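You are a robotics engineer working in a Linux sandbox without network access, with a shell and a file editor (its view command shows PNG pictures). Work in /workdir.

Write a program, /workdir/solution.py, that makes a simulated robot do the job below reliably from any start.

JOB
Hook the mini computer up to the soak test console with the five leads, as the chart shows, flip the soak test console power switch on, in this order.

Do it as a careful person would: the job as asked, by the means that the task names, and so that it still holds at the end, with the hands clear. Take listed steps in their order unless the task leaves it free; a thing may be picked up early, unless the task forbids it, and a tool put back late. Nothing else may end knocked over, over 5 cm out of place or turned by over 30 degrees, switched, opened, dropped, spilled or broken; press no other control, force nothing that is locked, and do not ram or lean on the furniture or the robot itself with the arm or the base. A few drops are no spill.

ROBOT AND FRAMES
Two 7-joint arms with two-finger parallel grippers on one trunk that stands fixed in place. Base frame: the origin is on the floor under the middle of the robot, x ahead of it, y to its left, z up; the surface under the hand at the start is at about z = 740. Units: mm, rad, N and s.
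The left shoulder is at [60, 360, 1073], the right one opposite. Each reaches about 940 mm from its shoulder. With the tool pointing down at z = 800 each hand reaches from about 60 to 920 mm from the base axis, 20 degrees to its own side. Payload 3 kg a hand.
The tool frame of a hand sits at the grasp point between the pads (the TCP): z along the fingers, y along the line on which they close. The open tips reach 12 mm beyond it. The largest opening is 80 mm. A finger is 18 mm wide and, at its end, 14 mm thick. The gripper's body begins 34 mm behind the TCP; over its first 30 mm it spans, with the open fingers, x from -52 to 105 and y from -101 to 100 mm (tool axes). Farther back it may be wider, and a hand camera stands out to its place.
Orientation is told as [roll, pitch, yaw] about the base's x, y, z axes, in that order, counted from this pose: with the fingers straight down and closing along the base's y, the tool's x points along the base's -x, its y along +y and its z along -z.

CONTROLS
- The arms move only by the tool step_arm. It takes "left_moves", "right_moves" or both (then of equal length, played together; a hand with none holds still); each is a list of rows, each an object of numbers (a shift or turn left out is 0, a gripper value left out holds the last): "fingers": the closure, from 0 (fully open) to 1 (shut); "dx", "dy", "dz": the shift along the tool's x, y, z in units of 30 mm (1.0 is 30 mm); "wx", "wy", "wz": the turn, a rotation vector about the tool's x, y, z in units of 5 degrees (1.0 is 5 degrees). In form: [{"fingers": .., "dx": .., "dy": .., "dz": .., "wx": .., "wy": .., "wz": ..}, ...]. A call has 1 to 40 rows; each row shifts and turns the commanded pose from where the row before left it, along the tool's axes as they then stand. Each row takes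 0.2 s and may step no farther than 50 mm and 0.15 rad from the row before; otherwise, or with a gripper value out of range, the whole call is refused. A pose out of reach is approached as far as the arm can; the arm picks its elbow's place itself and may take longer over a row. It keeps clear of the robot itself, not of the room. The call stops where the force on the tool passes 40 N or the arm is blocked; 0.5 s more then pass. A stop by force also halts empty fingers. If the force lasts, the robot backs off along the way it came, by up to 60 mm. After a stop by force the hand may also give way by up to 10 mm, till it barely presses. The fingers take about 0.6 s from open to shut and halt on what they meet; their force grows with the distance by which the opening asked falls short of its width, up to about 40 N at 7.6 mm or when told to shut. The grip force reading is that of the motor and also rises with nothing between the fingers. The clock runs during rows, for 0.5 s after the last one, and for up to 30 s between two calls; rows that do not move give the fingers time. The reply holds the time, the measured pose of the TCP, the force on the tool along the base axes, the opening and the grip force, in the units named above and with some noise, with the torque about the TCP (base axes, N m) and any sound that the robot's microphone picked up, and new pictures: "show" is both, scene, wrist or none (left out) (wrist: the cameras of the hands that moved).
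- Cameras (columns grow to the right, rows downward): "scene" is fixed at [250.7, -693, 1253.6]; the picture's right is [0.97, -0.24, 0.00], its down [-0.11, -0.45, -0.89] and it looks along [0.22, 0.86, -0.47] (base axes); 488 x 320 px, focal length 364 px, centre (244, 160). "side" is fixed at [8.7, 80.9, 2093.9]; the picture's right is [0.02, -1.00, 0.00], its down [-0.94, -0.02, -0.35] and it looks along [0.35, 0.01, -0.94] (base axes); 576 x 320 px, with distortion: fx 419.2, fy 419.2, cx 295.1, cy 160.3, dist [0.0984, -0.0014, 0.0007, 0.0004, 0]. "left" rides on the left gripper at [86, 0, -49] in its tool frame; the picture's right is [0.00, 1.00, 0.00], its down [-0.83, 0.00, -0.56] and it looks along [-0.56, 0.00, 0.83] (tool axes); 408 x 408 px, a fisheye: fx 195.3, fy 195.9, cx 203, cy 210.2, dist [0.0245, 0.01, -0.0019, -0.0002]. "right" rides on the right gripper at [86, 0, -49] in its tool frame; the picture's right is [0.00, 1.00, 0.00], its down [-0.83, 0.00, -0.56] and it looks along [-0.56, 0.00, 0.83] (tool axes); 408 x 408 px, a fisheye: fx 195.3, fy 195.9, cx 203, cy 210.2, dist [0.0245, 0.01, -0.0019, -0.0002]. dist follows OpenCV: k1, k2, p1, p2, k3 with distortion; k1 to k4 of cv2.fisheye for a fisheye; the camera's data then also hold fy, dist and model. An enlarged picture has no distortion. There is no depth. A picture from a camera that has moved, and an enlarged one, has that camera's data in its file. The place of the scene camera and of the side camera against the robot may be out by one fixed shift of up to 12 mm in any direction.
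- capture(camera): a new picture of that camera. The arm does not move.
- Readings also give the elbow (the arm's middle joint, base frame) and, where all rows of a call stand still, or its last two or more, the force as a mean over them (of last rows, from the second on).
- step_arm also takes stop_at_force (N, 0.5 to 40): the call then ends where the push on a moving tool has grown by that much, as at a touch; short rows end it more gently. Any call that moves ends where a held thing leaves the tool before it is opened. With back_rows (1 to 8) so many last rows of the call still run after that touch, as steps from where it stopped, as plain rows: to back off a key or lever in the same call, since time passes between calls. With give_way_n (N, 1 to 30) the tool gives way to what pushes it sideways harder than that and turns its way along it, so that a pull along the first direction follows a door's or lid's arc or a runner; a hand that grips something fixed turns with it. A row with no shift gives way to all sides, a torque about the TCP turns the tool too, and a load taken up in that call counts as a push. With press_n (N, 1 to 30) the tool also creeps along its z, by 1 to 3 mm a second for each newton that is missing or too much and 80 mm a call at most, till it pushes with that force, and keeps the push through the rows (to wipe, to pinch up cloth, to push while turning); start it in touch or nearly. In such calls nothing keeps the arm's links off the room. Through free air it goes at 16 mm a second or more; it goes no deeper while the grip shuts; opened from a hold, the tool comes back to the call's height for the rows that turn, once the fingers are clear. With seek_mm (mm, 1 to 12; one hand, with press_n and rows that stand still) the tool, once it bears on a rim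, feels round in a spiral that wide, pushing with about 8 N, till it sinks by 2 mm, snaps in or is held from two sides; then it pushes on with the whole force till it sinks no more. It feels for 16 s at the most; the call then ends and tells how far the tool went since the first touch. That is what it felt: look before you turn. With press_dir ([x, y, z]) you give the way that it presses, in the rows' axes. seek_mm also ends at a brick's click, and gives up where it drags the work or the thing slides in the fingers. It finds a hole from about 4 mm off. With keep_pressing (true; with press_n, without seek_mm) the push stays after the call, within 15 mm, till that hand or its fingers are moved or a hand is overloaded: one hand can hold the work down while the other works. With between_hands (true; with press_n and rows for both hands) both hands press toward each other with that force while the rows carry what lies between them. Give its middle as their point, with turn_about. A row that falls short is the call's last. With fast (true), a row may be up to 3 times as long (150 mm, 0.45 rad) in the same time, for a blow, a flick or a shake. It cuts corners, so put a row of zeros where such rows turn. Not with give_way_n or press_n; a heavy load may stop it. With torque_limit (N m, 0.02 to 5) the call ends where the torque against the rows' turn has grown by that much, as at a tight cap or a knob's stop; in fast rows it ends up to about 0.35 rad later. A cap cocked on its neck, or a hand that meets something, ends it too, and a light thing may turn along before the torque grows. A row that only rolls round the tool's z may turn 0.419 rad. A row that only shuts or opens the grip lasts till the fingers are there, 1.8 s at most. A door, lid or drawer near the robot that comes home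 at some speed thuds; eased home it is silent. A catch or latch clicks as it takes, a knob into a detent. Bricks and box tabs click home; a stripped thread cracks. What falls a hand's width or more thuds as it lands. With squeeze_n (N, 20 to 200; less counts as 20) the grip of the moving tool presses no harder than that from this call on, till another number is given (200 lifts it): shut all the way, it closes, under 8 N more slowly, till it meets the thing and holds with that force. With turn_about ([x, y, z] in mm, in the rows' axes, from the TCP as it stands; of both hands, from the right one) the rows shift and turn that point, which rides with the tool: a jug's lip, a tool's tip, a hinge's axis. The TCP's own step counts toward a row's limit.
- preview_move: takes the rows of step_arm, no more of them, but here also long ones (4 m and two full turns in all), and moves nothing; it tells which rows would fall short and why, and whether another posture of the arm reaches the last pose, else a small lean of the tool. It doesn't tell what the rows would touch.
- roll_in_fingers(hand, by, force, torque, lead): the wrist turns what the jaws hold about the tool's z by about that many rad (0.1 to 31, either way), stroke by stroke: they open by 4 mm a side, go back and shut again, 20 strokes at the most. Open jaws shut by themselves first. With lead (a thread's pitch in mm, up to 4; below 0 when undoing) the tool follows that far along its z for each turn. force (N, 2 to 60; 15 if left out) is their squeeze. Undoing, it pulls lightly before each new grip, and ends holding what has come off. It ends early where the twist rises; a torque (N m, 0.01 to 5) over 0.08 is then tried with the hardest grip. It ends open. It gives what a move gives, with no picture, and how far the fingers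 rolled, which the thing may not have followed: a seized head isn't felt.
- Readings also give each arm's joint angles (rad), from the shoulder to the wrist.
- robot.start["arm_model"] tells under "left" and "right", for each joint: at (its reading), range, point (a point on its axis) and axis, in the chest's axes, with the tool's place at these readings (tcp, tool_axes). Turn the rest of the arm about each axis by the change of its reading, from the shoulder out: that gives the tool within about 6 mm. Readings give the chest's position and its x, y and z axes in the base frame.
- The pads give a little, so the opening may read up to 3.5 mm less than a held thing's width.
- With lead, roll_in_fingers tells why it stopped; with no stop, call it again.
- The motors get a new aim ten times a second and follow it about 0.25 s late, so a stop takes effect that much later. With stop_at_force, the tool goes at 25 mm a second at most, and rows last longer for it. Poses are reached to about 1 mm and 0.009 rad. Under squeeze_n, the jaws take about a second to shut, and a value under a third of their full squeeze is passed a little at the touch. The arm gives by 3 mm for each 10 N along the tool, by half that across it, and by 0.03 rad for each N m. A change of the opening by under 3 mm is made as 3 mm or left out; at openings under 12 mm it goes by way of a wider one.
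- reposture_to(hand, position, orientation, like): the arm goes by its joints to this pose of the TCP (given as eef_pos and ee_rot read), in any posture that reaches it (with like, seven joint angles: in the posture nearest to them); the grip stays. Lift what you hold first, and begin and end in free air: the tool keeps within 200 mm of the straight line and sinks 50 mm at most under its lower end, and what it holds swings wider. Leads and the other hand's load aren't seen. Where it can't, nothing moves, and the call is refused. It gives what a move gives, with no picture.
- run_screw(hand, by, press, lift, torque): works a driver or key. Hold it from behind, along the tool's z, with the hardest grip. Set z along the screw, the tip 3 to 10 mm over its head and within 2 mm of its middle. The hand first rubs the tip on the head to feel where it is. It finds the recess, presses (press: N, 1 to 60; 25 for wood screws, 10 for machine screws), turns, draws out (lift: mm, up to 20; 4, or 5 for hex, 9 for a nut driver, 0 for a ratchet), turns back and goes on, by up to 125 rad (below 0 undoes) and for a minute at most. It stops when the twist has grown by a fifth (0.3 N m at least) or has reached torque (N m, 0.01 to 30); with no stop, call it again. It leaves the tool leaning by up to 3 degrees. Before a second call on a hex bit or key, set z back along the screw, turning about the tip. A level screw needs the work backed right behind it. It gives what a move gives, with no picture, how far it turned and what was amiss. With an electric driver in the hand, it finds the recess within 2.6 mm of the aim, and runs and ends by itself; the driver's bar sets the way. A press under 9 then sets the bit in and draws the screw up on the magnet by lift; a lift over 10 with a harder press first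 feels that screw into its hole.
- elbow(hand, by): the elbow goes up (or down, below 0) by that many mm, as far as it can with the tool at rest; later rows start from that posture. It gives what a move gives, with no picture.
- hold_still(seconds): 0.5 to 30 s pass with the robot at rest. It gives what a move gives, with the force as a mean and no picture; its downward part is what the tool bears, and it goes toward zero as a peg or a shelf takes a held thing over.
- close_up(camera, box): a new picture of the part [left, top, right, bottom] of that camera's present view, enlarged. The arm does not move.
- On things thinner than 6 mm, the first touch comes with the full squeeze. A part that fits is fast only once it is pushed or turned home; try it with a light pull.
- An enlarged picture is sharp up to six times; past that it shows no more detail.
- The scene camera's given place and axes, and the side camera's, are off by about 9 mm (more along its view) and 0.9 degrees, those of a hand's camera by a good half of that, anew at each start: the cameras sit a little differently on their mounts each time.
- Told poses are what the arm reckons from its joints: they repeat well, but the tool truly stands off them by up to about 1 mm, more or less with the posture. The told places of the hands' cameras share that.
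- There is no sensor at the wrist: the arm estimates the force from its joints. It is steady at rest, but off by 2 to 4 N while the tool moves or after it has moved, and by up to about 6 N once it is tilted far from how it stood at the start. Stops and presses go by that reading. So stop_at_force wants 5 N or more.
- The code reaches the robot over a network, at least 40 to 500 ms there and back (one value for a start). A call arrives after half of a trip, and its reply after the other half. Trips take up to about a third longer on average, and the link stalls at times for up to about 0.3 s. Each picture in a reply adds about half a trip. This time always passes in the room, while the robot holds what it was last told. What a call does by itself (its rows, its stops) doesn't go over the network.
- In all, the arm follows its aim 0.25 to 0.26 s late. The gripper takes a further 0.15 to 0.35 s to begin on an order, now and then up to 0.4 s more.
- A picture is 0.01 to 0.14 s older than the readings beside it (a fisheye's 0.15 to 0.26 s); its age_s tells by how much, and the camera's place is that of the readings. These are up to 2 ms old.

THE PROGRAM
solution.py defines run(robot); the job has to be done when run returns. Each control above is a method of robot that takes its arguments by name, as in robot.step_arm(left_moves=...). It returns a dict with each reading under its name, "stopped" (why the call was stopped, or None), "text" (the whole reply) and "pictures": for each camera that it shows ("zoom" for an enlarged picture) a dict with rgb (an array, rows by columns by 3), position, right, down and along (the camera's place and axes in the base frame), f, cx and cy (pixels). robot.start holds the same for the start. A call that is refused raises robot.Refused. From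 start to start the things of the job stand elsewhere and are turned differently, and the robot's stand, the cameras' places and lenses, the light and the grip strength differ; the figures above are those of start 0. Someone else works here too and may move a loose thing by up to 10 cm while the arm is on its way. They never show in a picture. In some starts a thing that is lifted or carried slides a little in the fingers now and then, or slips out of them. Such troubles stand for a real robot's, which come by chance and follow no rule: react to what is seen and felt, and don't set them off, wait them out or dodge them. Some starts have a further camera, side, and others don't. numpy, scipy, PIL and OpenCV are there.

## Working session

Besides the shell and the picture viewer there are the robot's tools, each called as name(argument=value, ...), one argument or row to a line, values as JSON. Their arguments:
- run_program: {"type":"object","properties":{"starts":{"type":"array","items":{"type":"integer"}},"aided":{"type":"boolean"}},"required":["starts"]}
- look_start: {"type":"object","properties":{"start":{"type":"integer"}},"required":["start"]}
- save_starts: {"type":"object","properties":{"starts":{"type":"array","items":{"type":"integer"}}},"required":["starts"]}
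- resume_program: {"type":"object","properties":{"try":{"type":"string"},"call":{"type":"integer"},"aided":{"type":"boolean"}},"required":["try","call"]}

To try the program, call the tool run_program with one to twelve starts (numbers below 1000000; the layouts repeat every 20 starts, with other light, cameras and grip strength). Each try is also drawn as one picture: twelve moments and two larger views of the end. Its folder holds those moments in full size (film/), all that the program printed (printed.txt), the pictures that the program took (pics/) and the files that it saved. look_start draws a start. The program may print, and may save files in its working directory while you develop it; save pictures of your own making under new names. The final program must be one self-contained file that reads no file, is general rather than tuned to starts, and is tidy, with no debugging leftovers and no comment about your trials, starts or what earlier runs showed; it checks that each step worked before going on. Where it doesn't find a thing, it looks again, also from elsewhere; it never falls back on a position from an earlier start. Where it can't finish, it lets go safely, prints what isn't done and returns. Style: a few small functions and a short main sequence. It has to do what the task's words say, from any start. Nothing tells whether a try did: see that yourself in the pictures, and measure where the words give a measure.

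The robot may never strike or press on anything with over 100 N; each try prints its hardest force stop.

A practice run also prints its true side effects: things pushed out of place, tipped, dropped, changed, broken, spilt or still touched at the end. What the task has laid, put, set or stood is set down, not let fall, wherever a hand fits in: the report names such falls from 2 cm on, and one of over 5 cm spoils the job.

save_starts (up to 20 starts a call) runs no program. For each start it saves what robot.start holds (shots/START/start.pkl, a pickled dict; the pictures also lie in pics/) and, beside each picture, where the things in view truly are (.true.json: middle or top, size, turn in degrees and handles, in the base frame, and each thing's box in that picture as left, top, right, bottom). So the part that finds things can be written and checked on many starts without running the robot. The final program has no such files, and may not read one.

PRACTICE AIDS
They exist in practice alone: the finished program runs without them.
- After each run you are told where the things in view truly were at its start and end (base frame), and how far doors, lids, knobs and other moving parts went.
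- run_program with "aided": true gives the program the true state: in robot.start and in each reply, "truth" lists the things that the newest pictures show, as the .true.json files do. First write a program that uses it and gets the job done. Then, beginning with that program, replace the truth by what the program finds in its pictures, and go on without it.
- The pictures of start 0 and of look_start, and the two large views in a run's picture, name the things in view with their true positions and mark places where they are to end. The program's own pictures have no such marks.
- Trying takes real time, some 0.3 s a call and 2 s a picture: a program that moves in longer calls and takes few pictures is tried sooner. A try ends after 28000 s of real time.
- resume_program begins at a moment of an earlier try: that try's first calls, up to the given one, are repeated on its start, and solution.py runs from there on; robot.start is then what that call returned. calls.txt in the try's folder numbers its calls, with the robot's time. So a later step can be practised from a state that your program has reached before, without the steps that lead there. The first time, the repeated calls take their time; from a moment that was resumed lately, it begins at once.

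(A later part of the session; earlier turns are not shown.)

View /workdir/runs/047_start149/film.png

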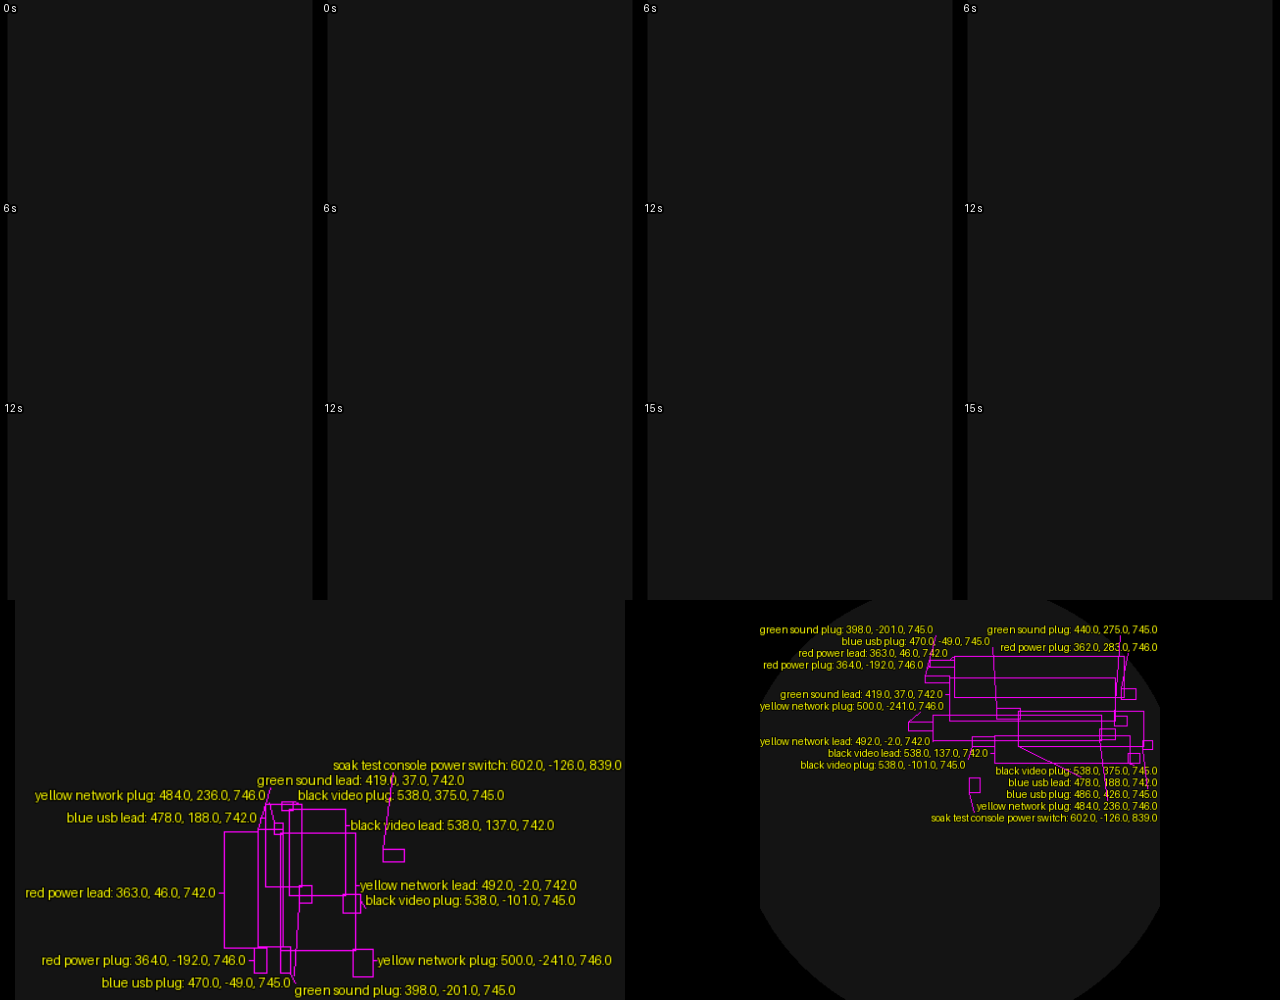

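```bash
cd /workdir; wc -l src/*.py; cat src/1_head.py src/2_arm.py
```

```text
  167 src/1_head.py
  229 src/2_arm.py
  172 src/3_see.py
   93 src/4_leads.py
  172 src/5_bench.py
  179 src/6_plan.py
  309 src/7_steps.py
   22 src/9_main.py
 1343 total
"""Hook the mini computer up to the soak test console with five leads and switch the console on.

One hand works at a time. It looks the leads over, does one step and looks again: it rakes out a plug that
lies too close to a case, moves one that is in the way, or plugs in the next one.

Lengths are in mm, in the base frame. A pose of a thing is (x, y, z, heading); that of a plug is the middle of
its body's front. A stance of a hand is (x, y, z, heading, tilt): the hand's camera looks along the heading,
and a positive tilt leans the hand back toward that camera.
"""
import pickle, sys  # dev
from collections import Counter, namedtuple
from contextlib import suppress
from itertools import product

import cv2
import numpy as np
from scipy.spatial.transform import Rotation

TABLE = 740.0
SOCKET_HEIGHT = TABLE + 42
CAMERA = np.array([86.0, 0, -49])  # in the tool frame

Plug = namedtuple('Plug', 'width height body tip round')
Socket = namedtuple('Socket', 'along width height round')
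Grip = namedtuple('Grip', 'back height tilt skew')  # behind the body's front; of the fingertips over its underside

FIRM = Grip(20.5, 1.5, 0.21, 0)  # the tilt keeps the back of the hand off the case while the plug goes in
LIGHT = Grip(17, 4.0, 0, 0)      # the fingertips pass over other cables
NARROW = 4                       # the opening with which the fingertips push things
PATIENCE = 40                    # so many setbacks are put up with

PLUGS = {
    'black': Plug(21, 11, 32, 9, False),
    'yellow': Plug(15, 13, 28, 13, False),
    'red': Plug(12, 12, 31, 9, True),
    'green': Plug(11, 11, 28, 14, True),
    'blue': Plug(17, 10, 30, 9, False),
}
SLEEVE = np.array([[-14, -3.5, -3.5], [0, 3.5, 3.5]])  # lowest and highest corner, from the back of a plug's body
# Red, green and blue of the leads, as shares of the table's.
HUES = {'yellow': (1.09, 0.93, 0.31), 'red': (0.87, 0.32, 0.31), 'green': (0.15, 0.6, 0.25), 'blue': (0.17, 0.28, 0.7)}
# The chart: each lead's socket on the computer and on the console.
CHART = {
    'red': {'computer': '19 V', 'console': '19 V'},
    'black': {'computer': 'VIDEO', 'console': 'VIDEO'},
    'blue': {'computer': 'USB B', 'console': 'KEYS'},
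    'yellow': {'computer': 'NET', 'console': 'TEST'},
    'green': {'computer': 'SOUND', 'console': 'SOUND'},
}
# The way that the loose plugs point on each side, and the order in which no cable hangs before a free socket.
SIDE = {'computer': 1, 'console': -1}
ORDER = {'computer': ('green', 'yellow', 'blue', 'black', 'red'), 'console': ('black', 'red', 'yellow', 'blue', 'green')}
GROUND = {'computer': (-196, 170), 'console': (-380, 0)}  # where they may be laid, to the left of the first socket
# Sockets by their distance to the right of the first one.
SOCKETS = {
    'computer': {
        '19 V': Socket(0, 6.9, 6.9, True), 'VIDEO': Socket(34, 15.5, 6, False),
        'USB A': Socket(70, 13.7, 6, False), 'USB B': Socket(104, 13.7, 6, False),
        'NET': Socket(137, 13.4, 9.5, False), 'MIC': Socket(167, 4.9, 4.9, True),
        'SOUND': Socket(196, 4.9, 4.9, True)},
    'console': {
        'VIDEO': Socket(0, 15.5, 6, False), '19 V': Socket(36, 6.9, 6.9, True),
        'OFFICE': Socket(70, 13.4, 9.5, False), 'TEST': Socket(104, 13.4, 9.5, False),
        'KEYS': Socket(139, 13.7, 6, False), 'SOUND': Socket(173, 4.9, 4.9, True)},
}
# Lowest and highest corner of each case, from its first socket: inward, to the left, up.
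CASES = {'computer': ([0, -220, -42], [160, 24, 32]), 'console': ([0, -265, -42], [150, 28, 51])}
SWITCH = np.array([33.0, -207, 63])  # top of the rocker, from the console's first socket


class Trouble(Exception):
    """A step did not work."""


class NoWay(Trouble):
    """A step cannot be done that way; nothing has been touched."""


def log(*words):  # dev
    with open('log.txt', 'a') as f, np.printoptions(precision=2, suppress=True, linewidth=200):  # dev
        print(*[round(float(w), 2) if isinstance(w, float) else w for w in words], file=f)  # dev


# ---------------------------------------------------------------- geometry

def place(pose, points):
    """Base coordinates of points given in the frame of a pose, or of each of many poses."""
    pose = np.asarray(pose, float)[..., None, :]
    x, y, z = np.atleast_2d(points).T
    cos, sin = np.cos(pose[..., 3]), np.sin(pose[..., 3])
    out = pose[..., :3] + np.stack([cos * x - sin * y, sin * x + cos * y, z + 0 * cos], -1)
    return out if np.ndim(points) > 1 else out[..., 0, :]


def local(pose, points):
    """Coordinates of points in the frame of a pose."""
    return (np.asarray(points) - pose[:3]) @ Rotation.from_euler('z', pose[3]).as_matrix()


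def shifted(pose, ahead=0.0, left=0.0, up=0.0):
    """A pose or stance moved along its own level axes."""
    return np.r_[place(pose, [ahead, left, up]), pose[3:]]


def tool_axes(stance):
    return Rotation.from_euler('yz', [-stance[4], stance[3]]).as_matrix() * [-1, 1, -1]


def route(stances, step=80.0, turn=0.5):
    """The stances after the first, with more between them so that no step is long."""
    out = []
    for a, b in zip(stances, stances[1:]):
        count = max(np.linalg.norm((b - a)[:3]) / step, np.linalg.norm((b - a)[3:]) / turn, 1)
        out += list(np.linspace(a, b, int(np.ceil(count)) + 1)[1:])
    return out


def lattice(*axes):
    return np.stack(np.meshgrid(*axes, indexing='ij'), -1).reshape(-1, len(axes))


def brick(low, high):
    """Points some 10 mm apart on the edges of a cuboid."""
    points = lattice(*[np.linspace(a, b, int((b - a) / 10) + 2) for a, b in zip(low, high)])
    return points[((points == low) | (points == high)).sum(1) > 1]


HAND_BODY = np.vstack([brick([-21, -101, -60], [21, 101, -34]), brick([-31, -103, -100], [31, 103, -60]),
                       brick([-52, -18, -85], [-28, 18, -47]), brick([31, -6, -100], [72, 6, -72]),
                       brick([72, -16, -85], [102, 16, -43])])


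def hand_points(stance, opening):
    """Points on the edges of a hand and its fingers."""
    finger = brick([-9, opening / 2, -34], [9, opening / 2 + 14, 12])
    return stance[:3] + np.vstack([HAND_BODY, finger, finger * [1, -1, 1]]) @ tool_axes(stance).T


def holding(colour, pose, grip):
    """Stance of a hand that holds a plug."""
    rise = grip.height - PLUGS[colour].height / 2 + 12 * np.cos(grip.tilt) + 9 * abs(np.sin(grip.tilt))
    return np.r_[place(pose, [-grip.back, 0, rise]), pose[3] + grip.skew, grip.tilt]


def gape(colour, grip):
    """The opening with which the fingers come down round a plug."""
    return (PLUGS[colour].width + 18 * abs(np.sin(grip.skew))) / np.cos(grip.skew) + 7


def poking(point, heading, tilt):
    """Stance of a hand whose fingers have their lowest edge at a point."""
    stance = np.r_[point, heading, tilt]
    stance[:3] -= tool_axes(stance) @ [9 * np.sign(tilt), 0, 12]
    return stance


def clearance(points, obstacles):
    """Least distance of points (along the last axis but one) from cuboids (pose, low, high)."""
    least = np.inf
    for pose, low, high in obstacles:
        inside = local(pose, points)
        beyond = np.maximum(low - inside, inside - high)
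        distance = np.linalg.norm(np.maximum(beyond, 0), axis=-1) + np.minimum(beyond.max(-1), 0)
        least = np.minimum(least, distance.min(-1))
    return least


# ---------------------------------------------------------------- moving an arm

class Arm:
    """One arm with its gripper and camera."""

    def __init__(self, robot, side):
        self.robot, self.side, self.reply = robot, side, robot.start
        self.sign = 1 if side == 'left' else -1
        self.model = {k: np.array(v) for k, v in robot.start['arm_model'][side].items()}
        self.chest = np.array(robot.start['chest position'])
        self.lens = robot.start['pictures'][side]
        self.eye = np.zeros(6)  # how the camera truly sits off its told place: shift and turn, in its own axes
        self.stance = self.measured()
        self.sounds, self.settled = [], False
        self.held = None  # the width that the fingers have shut on
        self.other = None
        self.parking = np.array([370, 660 * self.sign, 1105, 0.77 * self.sign, 0])

    def read(self, name):
        return np.array(self.reply[f'{self.side}_{name}'])

    def call(self, control, **arguments):
        try:
            self.reply = control(**arguments)
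        except self.robot.Refused as refusal:
            raise Trouble(f'the {self.side} arm refused a move: {refusal}') from refusal
        self.settled = False
        self.sounds += [line for line in self.reply['text'].splitlines() if line.startswith('heard')]
        log('   ', self.side[0], ('repo' if 'like' in arguments else 'hold' if 'seconds' in arguments else 'step'), self.reply['time'], self.read('eef_pos'), self.read('ee_rot'), 'F', self.read('contact_force'), 'w', self.read('grip_width'), 'q', self.read('joint angles'), (self.reply['stopped'] or '')[:110], [l for l in self.reply['text'].splitlines() if l.startswith('heard')] or '')  # dev
        return self.reply['stopped']

    def forward(self, joints):
        """For each row of joint angles: the tool's place and axes, and the joints' points and axes."""
        turn, shift, points, axes = np.tile(np.eye(3), (len(joints), 1, 1)), self.chest, [], []
        for axis, point, angle in zip(self.model['axis'], self.model['point'], (joints - self.model['at']).T):
            points.append(turn @ point + shift)
            axes.append(turn @ axis)
            turn = turn @ Rotation.from_rotvec(angle[:, None] * axis).as_matrix()
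            shift = points[-1] - turn @ point
        tool = turn @ self.model['tool_axes'].T
        return turn @ self.model['tcp'] + shift, tool, np.stack(points, 1), np.stack(axes, 1)

    def solve(self, joints, stance, rounds=12):
        """Postures near the given ones that reach a stance, and their slack (rad; below 0: not reached)."""
        low, high = self.model['range'].T
        for left in range(rounds, 0, -1):
            tcp, tool, points, axes = self.forward(joints)
            twist = Rotation.from_matrix(tool_axes(stance) @ tool.transpose(0, 2, 1)).as_rotvec()
            error = np.c_[(stance[:3] - tcp) / 300, twist]
            columns = np.concatenate([np.cross(axes, tcp[:, None] - points) / 300, axes], 2)
            jacobian = columns.transpose(0, 2, 1)
            away = 0.5 * (left > 4) * (np.exp(4 * (low - joints)) - np.exp(4 * (joints - high)))
            rest = error[..., None] - jacobian @ away[..., None]
            change = away + (columns @ np.linalg.solve(jacobian @ columns + 1e-3 * np.eye(6), rest))[..., 0]
            joints = np.clip(joints + change / np.maximum(1, 2.5 * abs(change).max(1, keepdims=True)), low, high)
        return joints, np.where(abs(error).max(1) < 3e-3, self.slack(joints), -1)

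    def slack(self, joints):
        """How far postures keep from the joints' limits, the elbow from the table and the arm from itself."""
        tcp, tool, points, axes = self.forward(joints)
        low, high = self.model['range'].T
        shoulder = points[:, :1] + np.linspace(-60, 60, 3)[:, None] * axes[:, 1:2]
        forearm = points[:, 5:6] - 85 * axes[:, 5:6] + self.sign * np.linspace(0, 120, 4)[:, None] * axes[:, 4:5]
        fold = np.linalg.norm(shoulder[:, :, None] - forearm[:, None], axis=-1).min((1, 2))
        flange = np.linalg.norm((tcp - 150 * tool[:, :, 2] - points[:, 0])[:, :2], axis=1)
        across = np.linalg.norm((self.bones(tcp, tool, points) - points[:, :1] * [1, -1, 1])[..., :2], axis=2).min(1)
        return np.min([*(joints - low).T, *(high - joints).T, (points[:, 3, 2] - TABLE - 250) / 300,
                       (fold - 130) / 150, (flange - 185) / 100, (across - 200) / 200], axis=0)

    def follow(self, joints, stances):
        """The postures along some stances from each given one, and the least slack on the way."""
        path, least = [joints], np.inf
        for stance in stances:
            joints, slack = self.solve(joints, stance)
            least = np.minimum(least, np.where(abs(joints - path[-1]).max(1) < 1.0, slack, -1))
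            path.append(joints)
        return np.stack(path[1:], 1), least

    def reposture(self, position, axes, joints):
        stopped = self.call(self.robot.reposture_to, hand=self.side, position=position.tolist(), like=joints.tolist(),
                            orientation=Rotation.from_matrix(axes * [-1, 1, -1]).as_euler('xyz').tolist())
        self.stance = self.measured()
        if stopped:
            raise Trouble(f'the {self.side} arm was stopped: {stopped}')

    def measured(self):
        _, pitch, heading = self.read('ee_rot')
        return np.r_[self.read('eef_pos'), heading, -pitch]

    def travel(self, *stances):
        """Go through stances on straight lines, keeping the joints off their limits."""
        for stance in route([self.stance, *stances]):
            path, slack = self.follow(self.read('joint angles')[None], [stance])
            if slack[0] < -0.1:
                raise Trouble(f'the {self.side} arm cannot go this way from its posture')
            self.reposture(stance[:3], tool_axes(stance), path[0, 0])
            self.stance = stance

    def postures(self, stance, *later):
        """Postures for a stance that also serve for later ones: roomy and near ones first, with their slack."""
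        now = self.read('joint angles')
        seeds = np.random.default_rng(0).uniform(*self.model['range'].T, (90, 7))
        seeds[:20] = now + 0.2 * (seeds[:20] - now)
        joints, slack = self.solve(seeds, stance, 40)
        if later:
            slack = np.minimum(slack, self.follow(joints, route([stance, *later]))[1])
        order = np.argsort(0.03 * np.linalg.norm(joints - now, axis=1) - np.minimum(slack, 0.3))
        order = order[slack[order] > 0.02]
        return joints[order], slack[order]

    @staticmethod
    def bones(tcp, tool, points):
        """For each posture, points along the arm from the shoulder to the hand."""
        knots = [points[:, 1], points[:, 3], points[:, 5], tcp - 220 * tool[:, :, 2], tcp - 60 * tool[:, :, 2]]
        return np.concatenate([np.linspace(a, b, 4, axis=1) for a, b in zip(knots, knots[1:])], 1)

    def room(self, joints, obstacles):
        """For each posture, how far the hand and the wrist keep from the obstacles and from the other arm."""
        tcp, tool, points, _ = self.forward(joints)
        hand = tcp[:, None] + np.vstack([HAND_BODY[::2], [[0, 54, 12], [0, -54, 12]]]) @ tool.transpose(0, 2, 1)
        other = self.bones(*self.other.forward(self.other.read('joint angles')[None])[:3])[0]
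        apart = np.linalg.norm(self.bones(tcp, tool, points)[:, :, None] - other, axis=-1).min((1, 2))
        return np.min([clearance(hand, obstacles), clearance(points[:, 3:], obstacles) - 100, apart - 170], axis=0)

    def ways(self, obstacles, goals, chance):
        """Clear ways by the joints to one of the goal postures, the direct ones first: the postures to pass."""
        now = self.read('joint angles')
        for attempt in range(200 * bool(len(goals))):
            goal, detour = goals[attempt % len(goals)], attempt >= len(goals)
            via = (now + goal) / 2 + detour * chance.normal(0, 0.2 + attempt / 400, 7)
            count = int(max(abs(via - now).max(), abs(goal - via).max()) / 0.7) + 1
            path = np.vstack([np.linspace(now, via, 6 * count, endpoint=False), np.linspace(via, goal, 6 * count + 1)])
            room, slack = self.room(path, obstacles), self.slack(path)
            ramp = np.arange(len(path)) - 3.0
            needed = np.minimum(np.minimum(room[0] + ramp, room[-1] + ramp[::-1]), 25)
            if (room > needed).all() and slack.min() > min(slack[0] - 0.01, 0):
                log('  way', 'attempt', attempt, 'dist', np.linalg.norm(goal - now), 'slack', slack[-1], 'room', room.min())  # dev
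                return path[6::6] if count > 1 or detour else path[-1:]
        raise Trouble(f'the {self.side} arm finds no clear way')

    def swing(self, obstacles, stance, goals):
        """Go to a stance by the joints, into one of the goal postures."""
        goals, chance = goals[:8], np.random.default_rng(0)
        log('  swing', self.side, stance, len(goals))  # dev
        for left in (3, 2, 1, 0):
            way = self.ways(obstacles, goals, chance)
            try:
                for tcp, tool, joints in zip(*self.forward(way[:-1])[:2], way) if len(way) > 1 else ():
                    self.reposture(tcp, tool, joints)
                self.reposture(stance[:3], tool_axes(stance), way[-1])
                self.stance = stance.copy()
                return
            except Trouble:
                log('  REFUSED', sys.exc_info()[1])  # dev
                if not left:
                    raise
                goals = np.roll(goals, -2, axis=0)

    def park(self, obstacles):
        """Go out of the way, with the elbow up."""
        if np.linalg.norm(self.stance - self.parking) > 5:
            upright = np.array([[self.parking[3], -0.36, 0, 2.36, 0, 1.14, 0]])
            self.swing(obstacles, self.parking, self.solve(upright, self.parking)[0])

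    def slide(self, stance, step=20.0, **options):
        """A short straight move in rows of the given length; tells why it stopped, if it did."""
        steps = [self.stance] + route([self.stance, stance], step, 0.1)
        rows = []
        for a, b in zip(steps, steps[1:]):
            shift = (b - a)[:3] @ tool_axes(a) / 30
            turn = Rotation.from_matrix(tool_axes(a).T @ tool_axes(b)).as_rotvec(degrees=True) / 5
            rows.append(dict(zip(('dx', 'dy', 'dz', 'wx', 'wy', 'wz'), np.r_[shift, turn].tolist())))
        stopped = self.call(self.robot.step_arm, **{f'{self.side}_moves': rows}, **options)
        way = stance - self.stance
        done = (self.read('eef_pos') - self.stance[:3]) @ way[:3] / max(way[:3] @ way[:3], 1e-6) if stopped else 1
        self.stance = self.stance + done * way
        return stopped

    def seek(self):
        """Feel round for a hole that lies level ahead, and press into it."""
        ahead = [np.cos(self.stance[3]), np.sin(self.stance[3]), 0] @ tool_axes(self.stance)
        self.call(self.robot.step_arm, **{f'{self.side}_moves': [{}] * 3}, press_n=25, seek_mm=5, press_dir=ahead.tolist())
        log('  SEEK', local(self.stance[:4], self.read('eef_pos')), self.reply['text'][-200:].replace('\n', ' '))  # dev
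        self.stance = self.measured()

    def heard(self, sound):
        return any(sound in line for line in self.sounds)

    def open_wide(self):
        if self.read('grip_width') < 70:
            self.grip(80)

    def grip(self, opening):
        """Set the opening, and tell the width that the fingers came to."""
        stopped = self.call(self.robot.step_arm, **{f'{self.side}_moves': [{'fingers': float(1 - opening / 80)}]})
        self.held = None if opening else self.read('grip_width')
        if stopped and not opening:
            raise Trouble('the fingers were stopped as they shut')
        return float(self.read('grip_width'))

    def look(self, points=None):
        """A picture from the hand's camera: whole, or enlarged to the part that shows the points."""
        if not self.settled:
            self.call(self.robot.hold_still, seconds=0.5)
        self.settled = True
        if points is None:
            reply = self.robot.capture(camera=self.side)
            return keep(View(reply['pictures'][self.side], self.eye), self, reply)  # dev
            return View(reply['pictures'][self.side], self.eye)
        turn = tool_axes(self.stance) @ Rotation.from_euler('y', -0.594).as_matrix()
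        whole = dict(self.lens, position=self.stance[:3] + tool_axes(self.stance) @ CAMERA,
                     right=turn[:, 1], down=-turn[:, 0], along=turn[:, 2])
        pixels = View(whole, self.eye).pixels(points)
        last = len(self.lens['rgb'])
        half = np.clip(np.ptp(pixels, axis=0).max() / 2, last / 12, last / 3.6)
        middle = np.clip((pixels.min(0) + pixels.max(0)) / 2, half, last - half)
        reply = self.robot.close_up(camera=self.side, box=[int(v) for v in np.r_[middle - half, middle + half]])
        return keep(View(reply['pictures']['zoom'], self.eye), self, reply)  # dev
        return View(reply['pictures']['zoom'], self.eye)


def keep(view, arm, reply, count=[0]):  # dev
    frame = sys._getframe(2)  # dev
    tag = {'calibrate': 'pads', 'find_panel': 'panel', 'look_closely': 'hover_{colour}', 'sight_socket': 'held_{colour}', 'rocker': 'switch'}.get(frame.f_code.co_name, frame.f_code.co_name).format(**frame.f_locals)  # dev
    count[0] += 1  # dev
    view.truth = reply.get('truth')  # dev
    pickle.dump(dict(view.picture, eye=arm.eye, stance=arm.stance, truth=view.truth, width=arm.read('grip_width'), pos=arm.read('eef_pos'), rot=arm.read('ee_rot')), open(f'{count[0]:03d}_{arm.side}_{tag}.pkl', 'wb'))  # dev
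    log('  pic', count[0], tag)  # dev
    return view  # dev
```

```bash
cd /workdir; cat src/3_see.py src/5_bench.py src/9_main.py
```

```text
# ---------------------------------------------------------------- seeing

class View:
    """A picture, and where points fall in it."""

    def __init__(self, picture, eye):
        self.picture = picture
        told = np.array([picture['right'], picture['down'], picture['along']]).T
        self.position = picture['position'] + told @ eye[:3]
        self.axes = told @ Rotation.from_rotvec(eye[3:]).as_matrix()
        self.rgb = np.asarray(picture['rgb'], np.float32)
        self.shade = np.log(cv2.GaussianBlur(self.rgb.mean(2), (0, 0), 0.8) + 8)

    def pixels(self, points):
        lens = self.picture
        x, y, z = np.moveaxis((points - self.position) @ self.axes, -1, 0)
        scale = 1 / np.maximum(z, 1)
        if lens.get('model') == 'fisheye':
            radius = np.hypot(x, y) + 1e-9
            angle = np.arctan2(radius, z)
            scale = angle * np.polyval([*lens['dist'][::-1], 1], angle ** 2) / radius
        return np.stack([lens['f'] * x * scale + lens['cx'], lens.get('fy', lens['f']) * y * scale + lens['cy']], -1)

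    def sample(self, image, points):
        """Values of an image of this view at a table of points; NaN outside it."""
        pixels = self.pixels(points).astype(np.float32)
        return cv2.remap(image, pixels, None, cv2.INTER_LINEAR, borderValue=(np.nan,) * 3)

    def contrast(self, points, image=None, most=0.5):
        """How much darker the first half of the points is than the second, pair by pair, for each row."""
        inner, outer = np.split(self.sample(self.shade if image is None else image, points), 2, axis=1)
        return np.nan_to_num(np.tanh((outer - inner) / most)).mean(1)

    def unhidden(self, points):
        """Whether points lie within the lens's circle and clear of the camera's own fingers."""
        rays = (points - self.position) @ self.axes
        return ~behind_hand(*np.moveaxis(rays, -1, 0)) & (rays[..., 2] > 0.47 * np.linalg.norm(rays, axis=-1))


def behind_hand(right, down, along):
    """Whether a hand, wide open, hides what lies this way from its camera."""
    return (down > 0.75 * along) | (down > 0.27 * along) & (abs(right) > 0.3 * along)


def search(score, start, spans, counts, rounds=4):
    """The best of a grid round the start, made finer round by round; and its score."""
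    best, spans, counts = np.array(start, float), np.array(spans, float), np.array(counts)
    for _ in range(rounds):
        grid = best + lattice(*[np.linspace(-s, s, n) for s, n in zip(spans, counts)])
        scores = score(grid)
        best = grid[np.argmax(scores)]
        spans, counts = 2.4 * spans / np.maximum(counts - 1, 1), np.minimum(counts, 7)
    return best, scores.max()


def plan_of(view, height, low, high, scale=1.0):
    """The level plane at a height as seen in a view, rows along x: its colours (NaN where unseen) and points."""
    xs, ys = (np.arange(a, b, 1 / scale) for a, b in zip(low, high))
    points = lattice(xs, ys, [height]).reshape(len(xs), len(ys), 3)
    rgb = view.sample(view.rgb, points)
    rgb[~view.unhidden(points)] = np.nan
    return rgb, points


def find_patch(evidence, points, length, width, rim, headings):
    """Pose and score of the rectangle that best holds the evidence inside and lacks it in a rim round it."""
    pitch = points[1, 0, 0] - points[0, 0, 0]
    reach = np.ceil((np.hypot(length, width) / 2 + 1.5 * rim) / pitch)
    x, y = np.mgrid[-reach:reach + 1, -reach:reach + 1] * pitch
    found = []
    for heading in headings:
        cos, sin = np.cos(heading), np.sin(heading)
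        beyond = np.maximum(abs(cos * x + sin * y) - length / 2, abs(cos * y - sin * x) - width / 2)
        inside, around = beyond < 0, (beyond >= 0) & (beyond < rim)
        scores = cv2.filter2D(np.nan_to_num(evidence).astype(np.float32), -1,
                              inside / inside.sum() - around / around.sum(), borderType=cv2.BORDER_CONSTANT)
        best = np.unravel_index(np.argmax(scores), scores.shape)
        found.append((np.r_[points[best], heading], scores[best]))
    return max(found, key=lambda item: item[1])


def outline(length, width, offsets, disc=False):
    """Points just inside a rectangle's or disc's edge, followed by their partners just outside."""
    if disc:
        angles = np.arange(16) * np.pi / 8
        normals = np.c_[np.cos(angles), np.sin(angles)]
        edge = normals * length / 2
    else:
        share = 0.8 * np.linspace(-1, 1, 6)
        edge = np.vstack([lattice([-1, 1], share), lattice([-1, 1], share)[:, ::-1]])
        normals = edge * (abs(edge) == 1)
        edge = edge * [length / 2, width / 2]
    return np.vstack([edge + side * offset * normals for side in (-1, 1) for offset in offsets])


def pairs(*parts):
    """Several such sets of partners as one."""
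    return np.vstack([np.split(part, 2)[side] for side in (0, 1) for part in parts])


def spot_computer(view):
    """Rough pose of the computer's first socket, from its black top with the yellow sticker."""
    low, high = np.array(CASES['computer'], float)
    rgb, points = plan_of(view, SOCKET_HEIGHT + high[2], (350, -100), (950, 700), 0.5)
    blue = rgb[..., 2] / np.nanpercentile(rgb[..., 2], 70)
    dark = np.clip(2 - 4 * blue, 0, 1) + (rgb[..., 2] < 0.75 * rgb[..., 1])
    top, _ = find_patch(np.minimum(dark, 1), points, *(high - low)[:2], 12, np.radians(np.arange(-30, 31, 3)))
    edge = np.insert(outline(*(high - low)[:2], (3, 6, 10)), 2, 0, axis=1)
    top, score = search(lambda tops: view.contrast(place(tops, edge)), top, (24, 24, 0, 0.1), (13, 13, 1, 9), 3)
    return shifted(top, *-(low + high)[:2] / 2, -high[2]), score


def redness(rgb):
    return np.clip(3 * (rgb[..., 0] - rgb[..., 1:].max(-1)) / (rgb[..., 0] + 30), 0, 1)


def spot_console(view):
    """Rough pose of the console's first socket, from the red rocker in its dark frame."""
    rgb, points = plan_of(view, SOCKET_HEIGHT + SWITCH[2], (400, -400), (800, 150))
    rocker, score = find_patch(redness(rgb), points, 24, 15, 5, [0])
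    return shifted(rocker, *-SWITCH), score


def pad_edges(opening, offsets):
    """Partner points inside and outside the dark finger pads' edges, in the tool frame."""
    near, far = opening / 2, opening / 2 + 9.45
    edges = [(lattice([9], [far], np.linspace(-4, 9, 8)), [0, 1, 0]),
             (lattice([8], np.linspace(near + 1, far - 2, 6), [10]), [0, 0, 1.3]),
             (lattice([-9], np.linspace(near + 1, far - 3, 4), [-6]), [-2, 0, 0])]
    return np.vstack([(edge + side * offset * np.array(normal)) * [1, finger, 1] for side in (-1, 1)
                      for offset in offsets for edge, normal in edges for finger in (-1, 1)])


def fit_eye(view, stance, opening):
    """How far the camera sits off its told place, from where it sees the pads; and the score."""
    def score(shifts, offsets):
        pads = stance[:3] + pad_edges(opening, offsets) @ tool_axes(stance).T
        return view.contrast(pads - (shifts @ view.axes.T)[:, None], most=1.0)

    rough, _ = search(lambda shifts: score(shifts, (0.7, 1.5)), (0, 0, 0), (14, 16, 16), (21, 25, 17), 2)
    return search(lambda shifts: score(shifts, (0.2, 0.4)), rough, (1.5, 1.5, 3), (11, 11, 13))


def socket_edges(sockets, offsets):
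    """Partner points inside and outside sockets, from the panel's first socket."""
    return pairs(*[np.insert(outline(s.width, s.height, offsets, s.round) - [s.along, 0], 0, 0, axis=1)
                   for s in sockets])


def fit_panel(view, pose, reach, free, filled=()):
    """Pose and score of a panel within reach (mm) of a pose, by its free sockets and the plugs in the filled ones.

    A filled one is given as the socket, its plug, and how much of that plug's colour the pixels show.
    """
    middle = np.array([0, np.mean([socket.along for socket in free + [item[0] for item in filled]]), 0])

    def score(poses, offsets):
        total = len(free) * view.contrast(place(poses, socket_edges(free, offsets) + middle))
        for socket, plug, shows in filled:
            edge = outline(plug.body + 7, plug.width, (2,)) - [plug.body / 2, socket.along]
            total += view.contrast(place(poses, np.insert(edge, 2, 0, axis=1) + middle), -shows, 1.0)
        return total / (len(free) + len(filled))

    count = int(reach) // 2 * 2 + 1
    rough, _ = search(lambda poses: score(poses, (1.8,)), shifted(pose, *-middle),
                      (reach / 2, reach, 0, reach / 400), (count // 2 + 1, count, 1, 9), 2)
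    best, quality = search(lambda poses: score(poses, (0.4, 0.9)), rough, (3.5, 1, 3, 0.012), (15, 5, 13, 5))
    log('  fit z', best[2])  # dev
    best[2] = SOCKET_HEIGHT
    return shifted(best, *middle), quality


# ---------------------------------------------------------------- the bench

class Bench:
    """The two arms, and what is known of the things on the table."""

    def __init__(self, robot):
        left, right = self.arms = Arm(robot, 'left'), Arm(robot, 'right')
        left.other, right.other = right, left
        self.arm = left       # the one at work
        self.shunned = None   # the one that has just failed
        self.setbacks = 0
        self.cases = {'computer': spot_computer(View(left.lens, left.eye))[0],
                      'console': spot_console(View(right.lens, right.eye))[0]}
        self.seated = set()   # (colour, case)
        self.sight = None     # the latest survey
        self.edge = {}        # for each case, how far before it the table is known to reach
        self.loose = {}       # the poses of the plugs that it shows, by colour
        self.grips = {}       # the light grips that they can be taken with
        self.balked = []      # (colour, grip) that failed since the last step that worked
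        self.misses = Counter()  # how often each lead has missed its socket
        self.ajar = None      # the colour of a plug that sticks in its socket without being home

    def socket(self, colour, case):
        """Pose of the socket that the chart gives to a lead."""
        return shifted(self.cases[case], left=-SOCKETS[case][CHART[colour][case]].along)

    def waiting(self, case):
        """The leads still to be plugged into a case, in their order."""
        return [colour for colour in ORDER[case] if (colour, case) not in self.seated]

    def boxes(self):
        return [(pose, *np.array(CASES[case])) for case, pose in self.cases.items()]

    def solids(self):
        """The cases, the plugs in them and the rocker."""
        plugs = [(self.socket(*plug), np.array([-48, -9, -42]), np.array([0, 9, 4])) for plug in self.seated]
        return self.boxes() + plugs + [(self.cases['console'], SWITCH - [12, 10, 12], SWITCH + [18, 10, 2])]

    def neighbours(self, colour):
        """The other loose plugs, and the sleeves behind them."""
        others = [(other, pose) for other, pose in self.loose.items() if other != colour]
        return ([(pose, *extent(other)) for other, pose in others]
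                + [(shifted(pose, -PLUGS[other].body), *SLEEVE) for other, pose in others])

    def obstacles(self):
        """What a swinging arm keeps off: also the table with the leads, and the chart behind the cases."""
        return self.solids() + [(np.zeros(4), np.full(3, -2000), np.array([2000, 2000, TABLE + 25])),
                                (self.cases['console'], np.array([200, -600, 0]), np.array([500, 700, 330]))]

    def room(self, stances, opening):
        """How far a hand keeps from the cases and the plugs in them on its way through stances."""
        way = [stances[0]] + route(stances, 15, 0.15)
        return clearance(np.vstack([hand_points(stance, opening) for stance in way]), self.solids())

    def fits(self, colour, poses, grip):
        """For each pose of a plug, whether a hand can take it there with a grip."""
        hand = place(poses, hand_points(holding(colour, np.zeros(4), grip), gape(colour, grip)))
        return (clearance(hand, self.solids()) > 3) & (clearance(hand, self.neighbours(colour)) > 0.5)

    def enlist(self, *stances):
        """Park one arm and send the other, the one that has more room for all these stances, to the first."""
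        offers = []
        for arm in sorted(self.arms, key=lambda arm: arm is not self.arm):
            goals, slack = arm.postures(*stances)
            if len(goals):
                offers.append((min(slack.max(), 0.3) + 0.1 * (arm is self.arm) - (arm is self.shunned), arm, goals))
                log('  offer', arm.side, slack.max())  # dev
                if offers[-1][0] > 0.3:
                    break
        if not offers:
            raise NoWay('neither arm reaches there')
        _, self.arm, goals = max(offers, key=lambda offer: offer[0])
        self.arm.other.park(self.obstacles())
        self.arm.swing(self.obstacles(), stances[0], goals)
        return self.arm


def extent(colour):
    """Lowest and highest corner of a plug, from its pose."""
    plug = PLUGS[colour]
    return np.array([[-plug.body, -plug.width / 2, -plug.height / 2], [plug.tip / 2, plug.width / 2, plug.height / 2]])


def calibrate(bench, arm, case):
    """Find how the hand's camera truly sits, from its view of the pads against the bare table."""
    for beyond in (145, 190, 240):
        end = CASES[case][SIDE[case] > 0][1]
        stance = np.r_[place(bench.cases[case], [-10, end + SIDE[case] * beyond, 50]), 0, -0.35]
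        arm.swing(bench.obstacles(), stance, arm.postures(stance)[0])
        opening = arm.grip(36)
        view = arm.look(stance[:3] + lattice([-9, 9], [-36, 36], [-6, 12]) @ tool_axes(stance).T)
        shift, score = fit_eye(view, arm.measured(), opening)
        log('EYE', arm.side, shift, score)  # dev
        if score > 0.3:
            arm.eye[:3] = shift
            return arm.park(bench.obstacles())
    raise Trouble(f'the {arm.side} camera does not see its fingers')


def overlook(bench, case, left=0):
    """Bring a hand, open, to where it sees a case's panel and the table before it."""
    stance = np.r_[place(bench.cases[case], [-103, left - 100 + 40 * SIDE[case], 200]), 0, -0.2]
    arm = bench.arm if np.linalg.norm((bench.arm.stance - stance) * [1, 1, 1, 500, 500]) < 25 else bench.enlist(stance)
    arm.open_wide()
    return arm


def read_panel(bench, case, view):
    """Bring a case's pose and the plugs in it up to date by a view of its panel; tell whether that shows it."""
    sight = Sight(view, [])
    filled = {colour: SOCKETS[case][CHART[colour][case]] for colour, where in bench.seated if where == case}
    free = [socket for socket in SOCKETS[case].values() if socket not in filled.values()]
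    pose, score = fit_panel(view, bench.cases[case], 50, free,
                            [(socket, PLUGS[colour], sight.shows[colour]) for colour, socket in filled.items()])
    log('PANEL', case, pose, 'moved', local(bench.cases[case], pose[:3]), score, bench.arm.side)  # dev
    if score < 0.35:
        return False
    bench.cases[case] = pose
    bench.ajar = None
    for colour, plug in PLUGS.items():
        top = place(bench.socket(colour, case), lattice([-26, -20, -14], [-3, 0, 3], [plug.height / 2]))[None]
        shows, hidden = sight.at(colour, top).mean(), sight.at('hidden', top).mean()
        log('  seated' if colour in filled else '  empty', colour, float(shows), float(hidden))  # dev
        if colour in filled and shows + hidden < 0.25:
            bench.seated.remove((colour, case))
        elif colour not in filled and shows > 0.6:
            bench.ajar = colour
    return True


def find_panel(bench, case):
    """Look at a case's panel; if it is not where it was, look for the case from higher up."""
    for ahead in (0, 40, -40):
        view = overlook(bench, case).look(place(bench.cases[case], lattice([-45, 10], [45, -240], [0])))
        if read_panel(bench, case, view):
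            return
        arm = bench.enlist(np.r_[place(bench.cases[case], [ahead, -100, 320]), 0, 0])
        arm.open_wide()
        bench.cases[case] = (spot_computer if case == 'computer' else spot_console)(arm.look())[0]
    raise Trouble(f'the sockets of the {case} are not found')


def survey(bench, case):
    """Look at a case and find the loose plugs that belong to it, from other places too if one is missing."""
    find_panel(bench, case)
    bench.loose, pose, side = {}, bench.cases[case], SIDE[case]
    scores = dict.fromkeys(bench.waiting(case), 0.25)
    for left in (0, 130 * side, -160 * side):
        missing = [colour for colour, score in scores.items() if score < 0.4]
        if not missing:
            break
        middle = left - 100 + 40 * side
        area = pose, (-265, middle - 250), (50, middle + 250)
        view = overlook(bench, case, left).look(place(pose, lattice([-250, 0], [middle - 230, middle + 230], [-40])))
        sight = Sight(view, bench.boxes())
        bench.sight = bench.sight if left else sight
        for colour in missing:
            found = sight.plugs(colour, area, 1.2 * side)
            log('  seen', colour, *[np.r_[local(pose, plug[:3])[:2], plug[3], score] for plug, score in found], truly(view, colour, found[0][0]))  # dev
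            if case == 'computer':  # the lead's other end may be in view, too
                found = [(plug, score) for plug, score in found if np.sin(plug[3]) > -0.5 or local(pose, plug[:3])[1] > -265]
                found = sorted((item for item in found if item[1] > 0.7 * found[0][1]), key=lambda item: -item[0][1])
            if found and found[0][1] > scores[colour]:
                bench.loose[colour], scores[colour] = found[0]
    bench.edge.setdefault(case, max([150] + [-local(pose, plug[:3])[0] for plug in bench.loose.values()]))


def truly(view, colour, pose):  # dev
    found = [shifted(np.r_[t['centre'], np.radians(t['yaw'] + 90)], t['size'][2] / 2 - PLUGS[colour].tip) for t in view.truth or [] if t['name'].startswith(colour) and 'plug' in t['name']]  # dev
    return min([np.r_[local(pose, t[:3]), (t[3] - pose[3] + np.pi) % (2 * np.pi) - np.pi] for t in found], key=np.linalg.norm, default=None)  # dev


def run(robot):
    bench = Bench(robot)
    try:
        for arm, case in zip(bench.arms, ORDER):
            calibrate(bench, arm, case)
        for action, case in product((find_panel, square), reversed(ORDER)):
            persist(bench, action, case)
        hook_up(bench, 'computer')
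        while hook_up(bench, 'console') and hook_up(bench, 'computer'):
            pass
        switch_on(bench)
    except Trouble as trouble:
        missing = [f'the {colour} lead is not in the {case}' for case in ORDER for colour in bench.waiting(case)]
        print(f'Stopped, as {trouble}. Not done:', ', '.join(missing + ['the console is not switched on']))
    except Exception:  # dev
        import traceback  # dev
        log('TROUBLE CRASH', traceback.format_exc())  # dev
        print('CRASH')  # dev
    with suppress(Trouble):
        let_go(bench.arm, 135)
        bench.arm.park(bench.obstacles())
    log('END', bench.arm.reply['time'])  # dev
```

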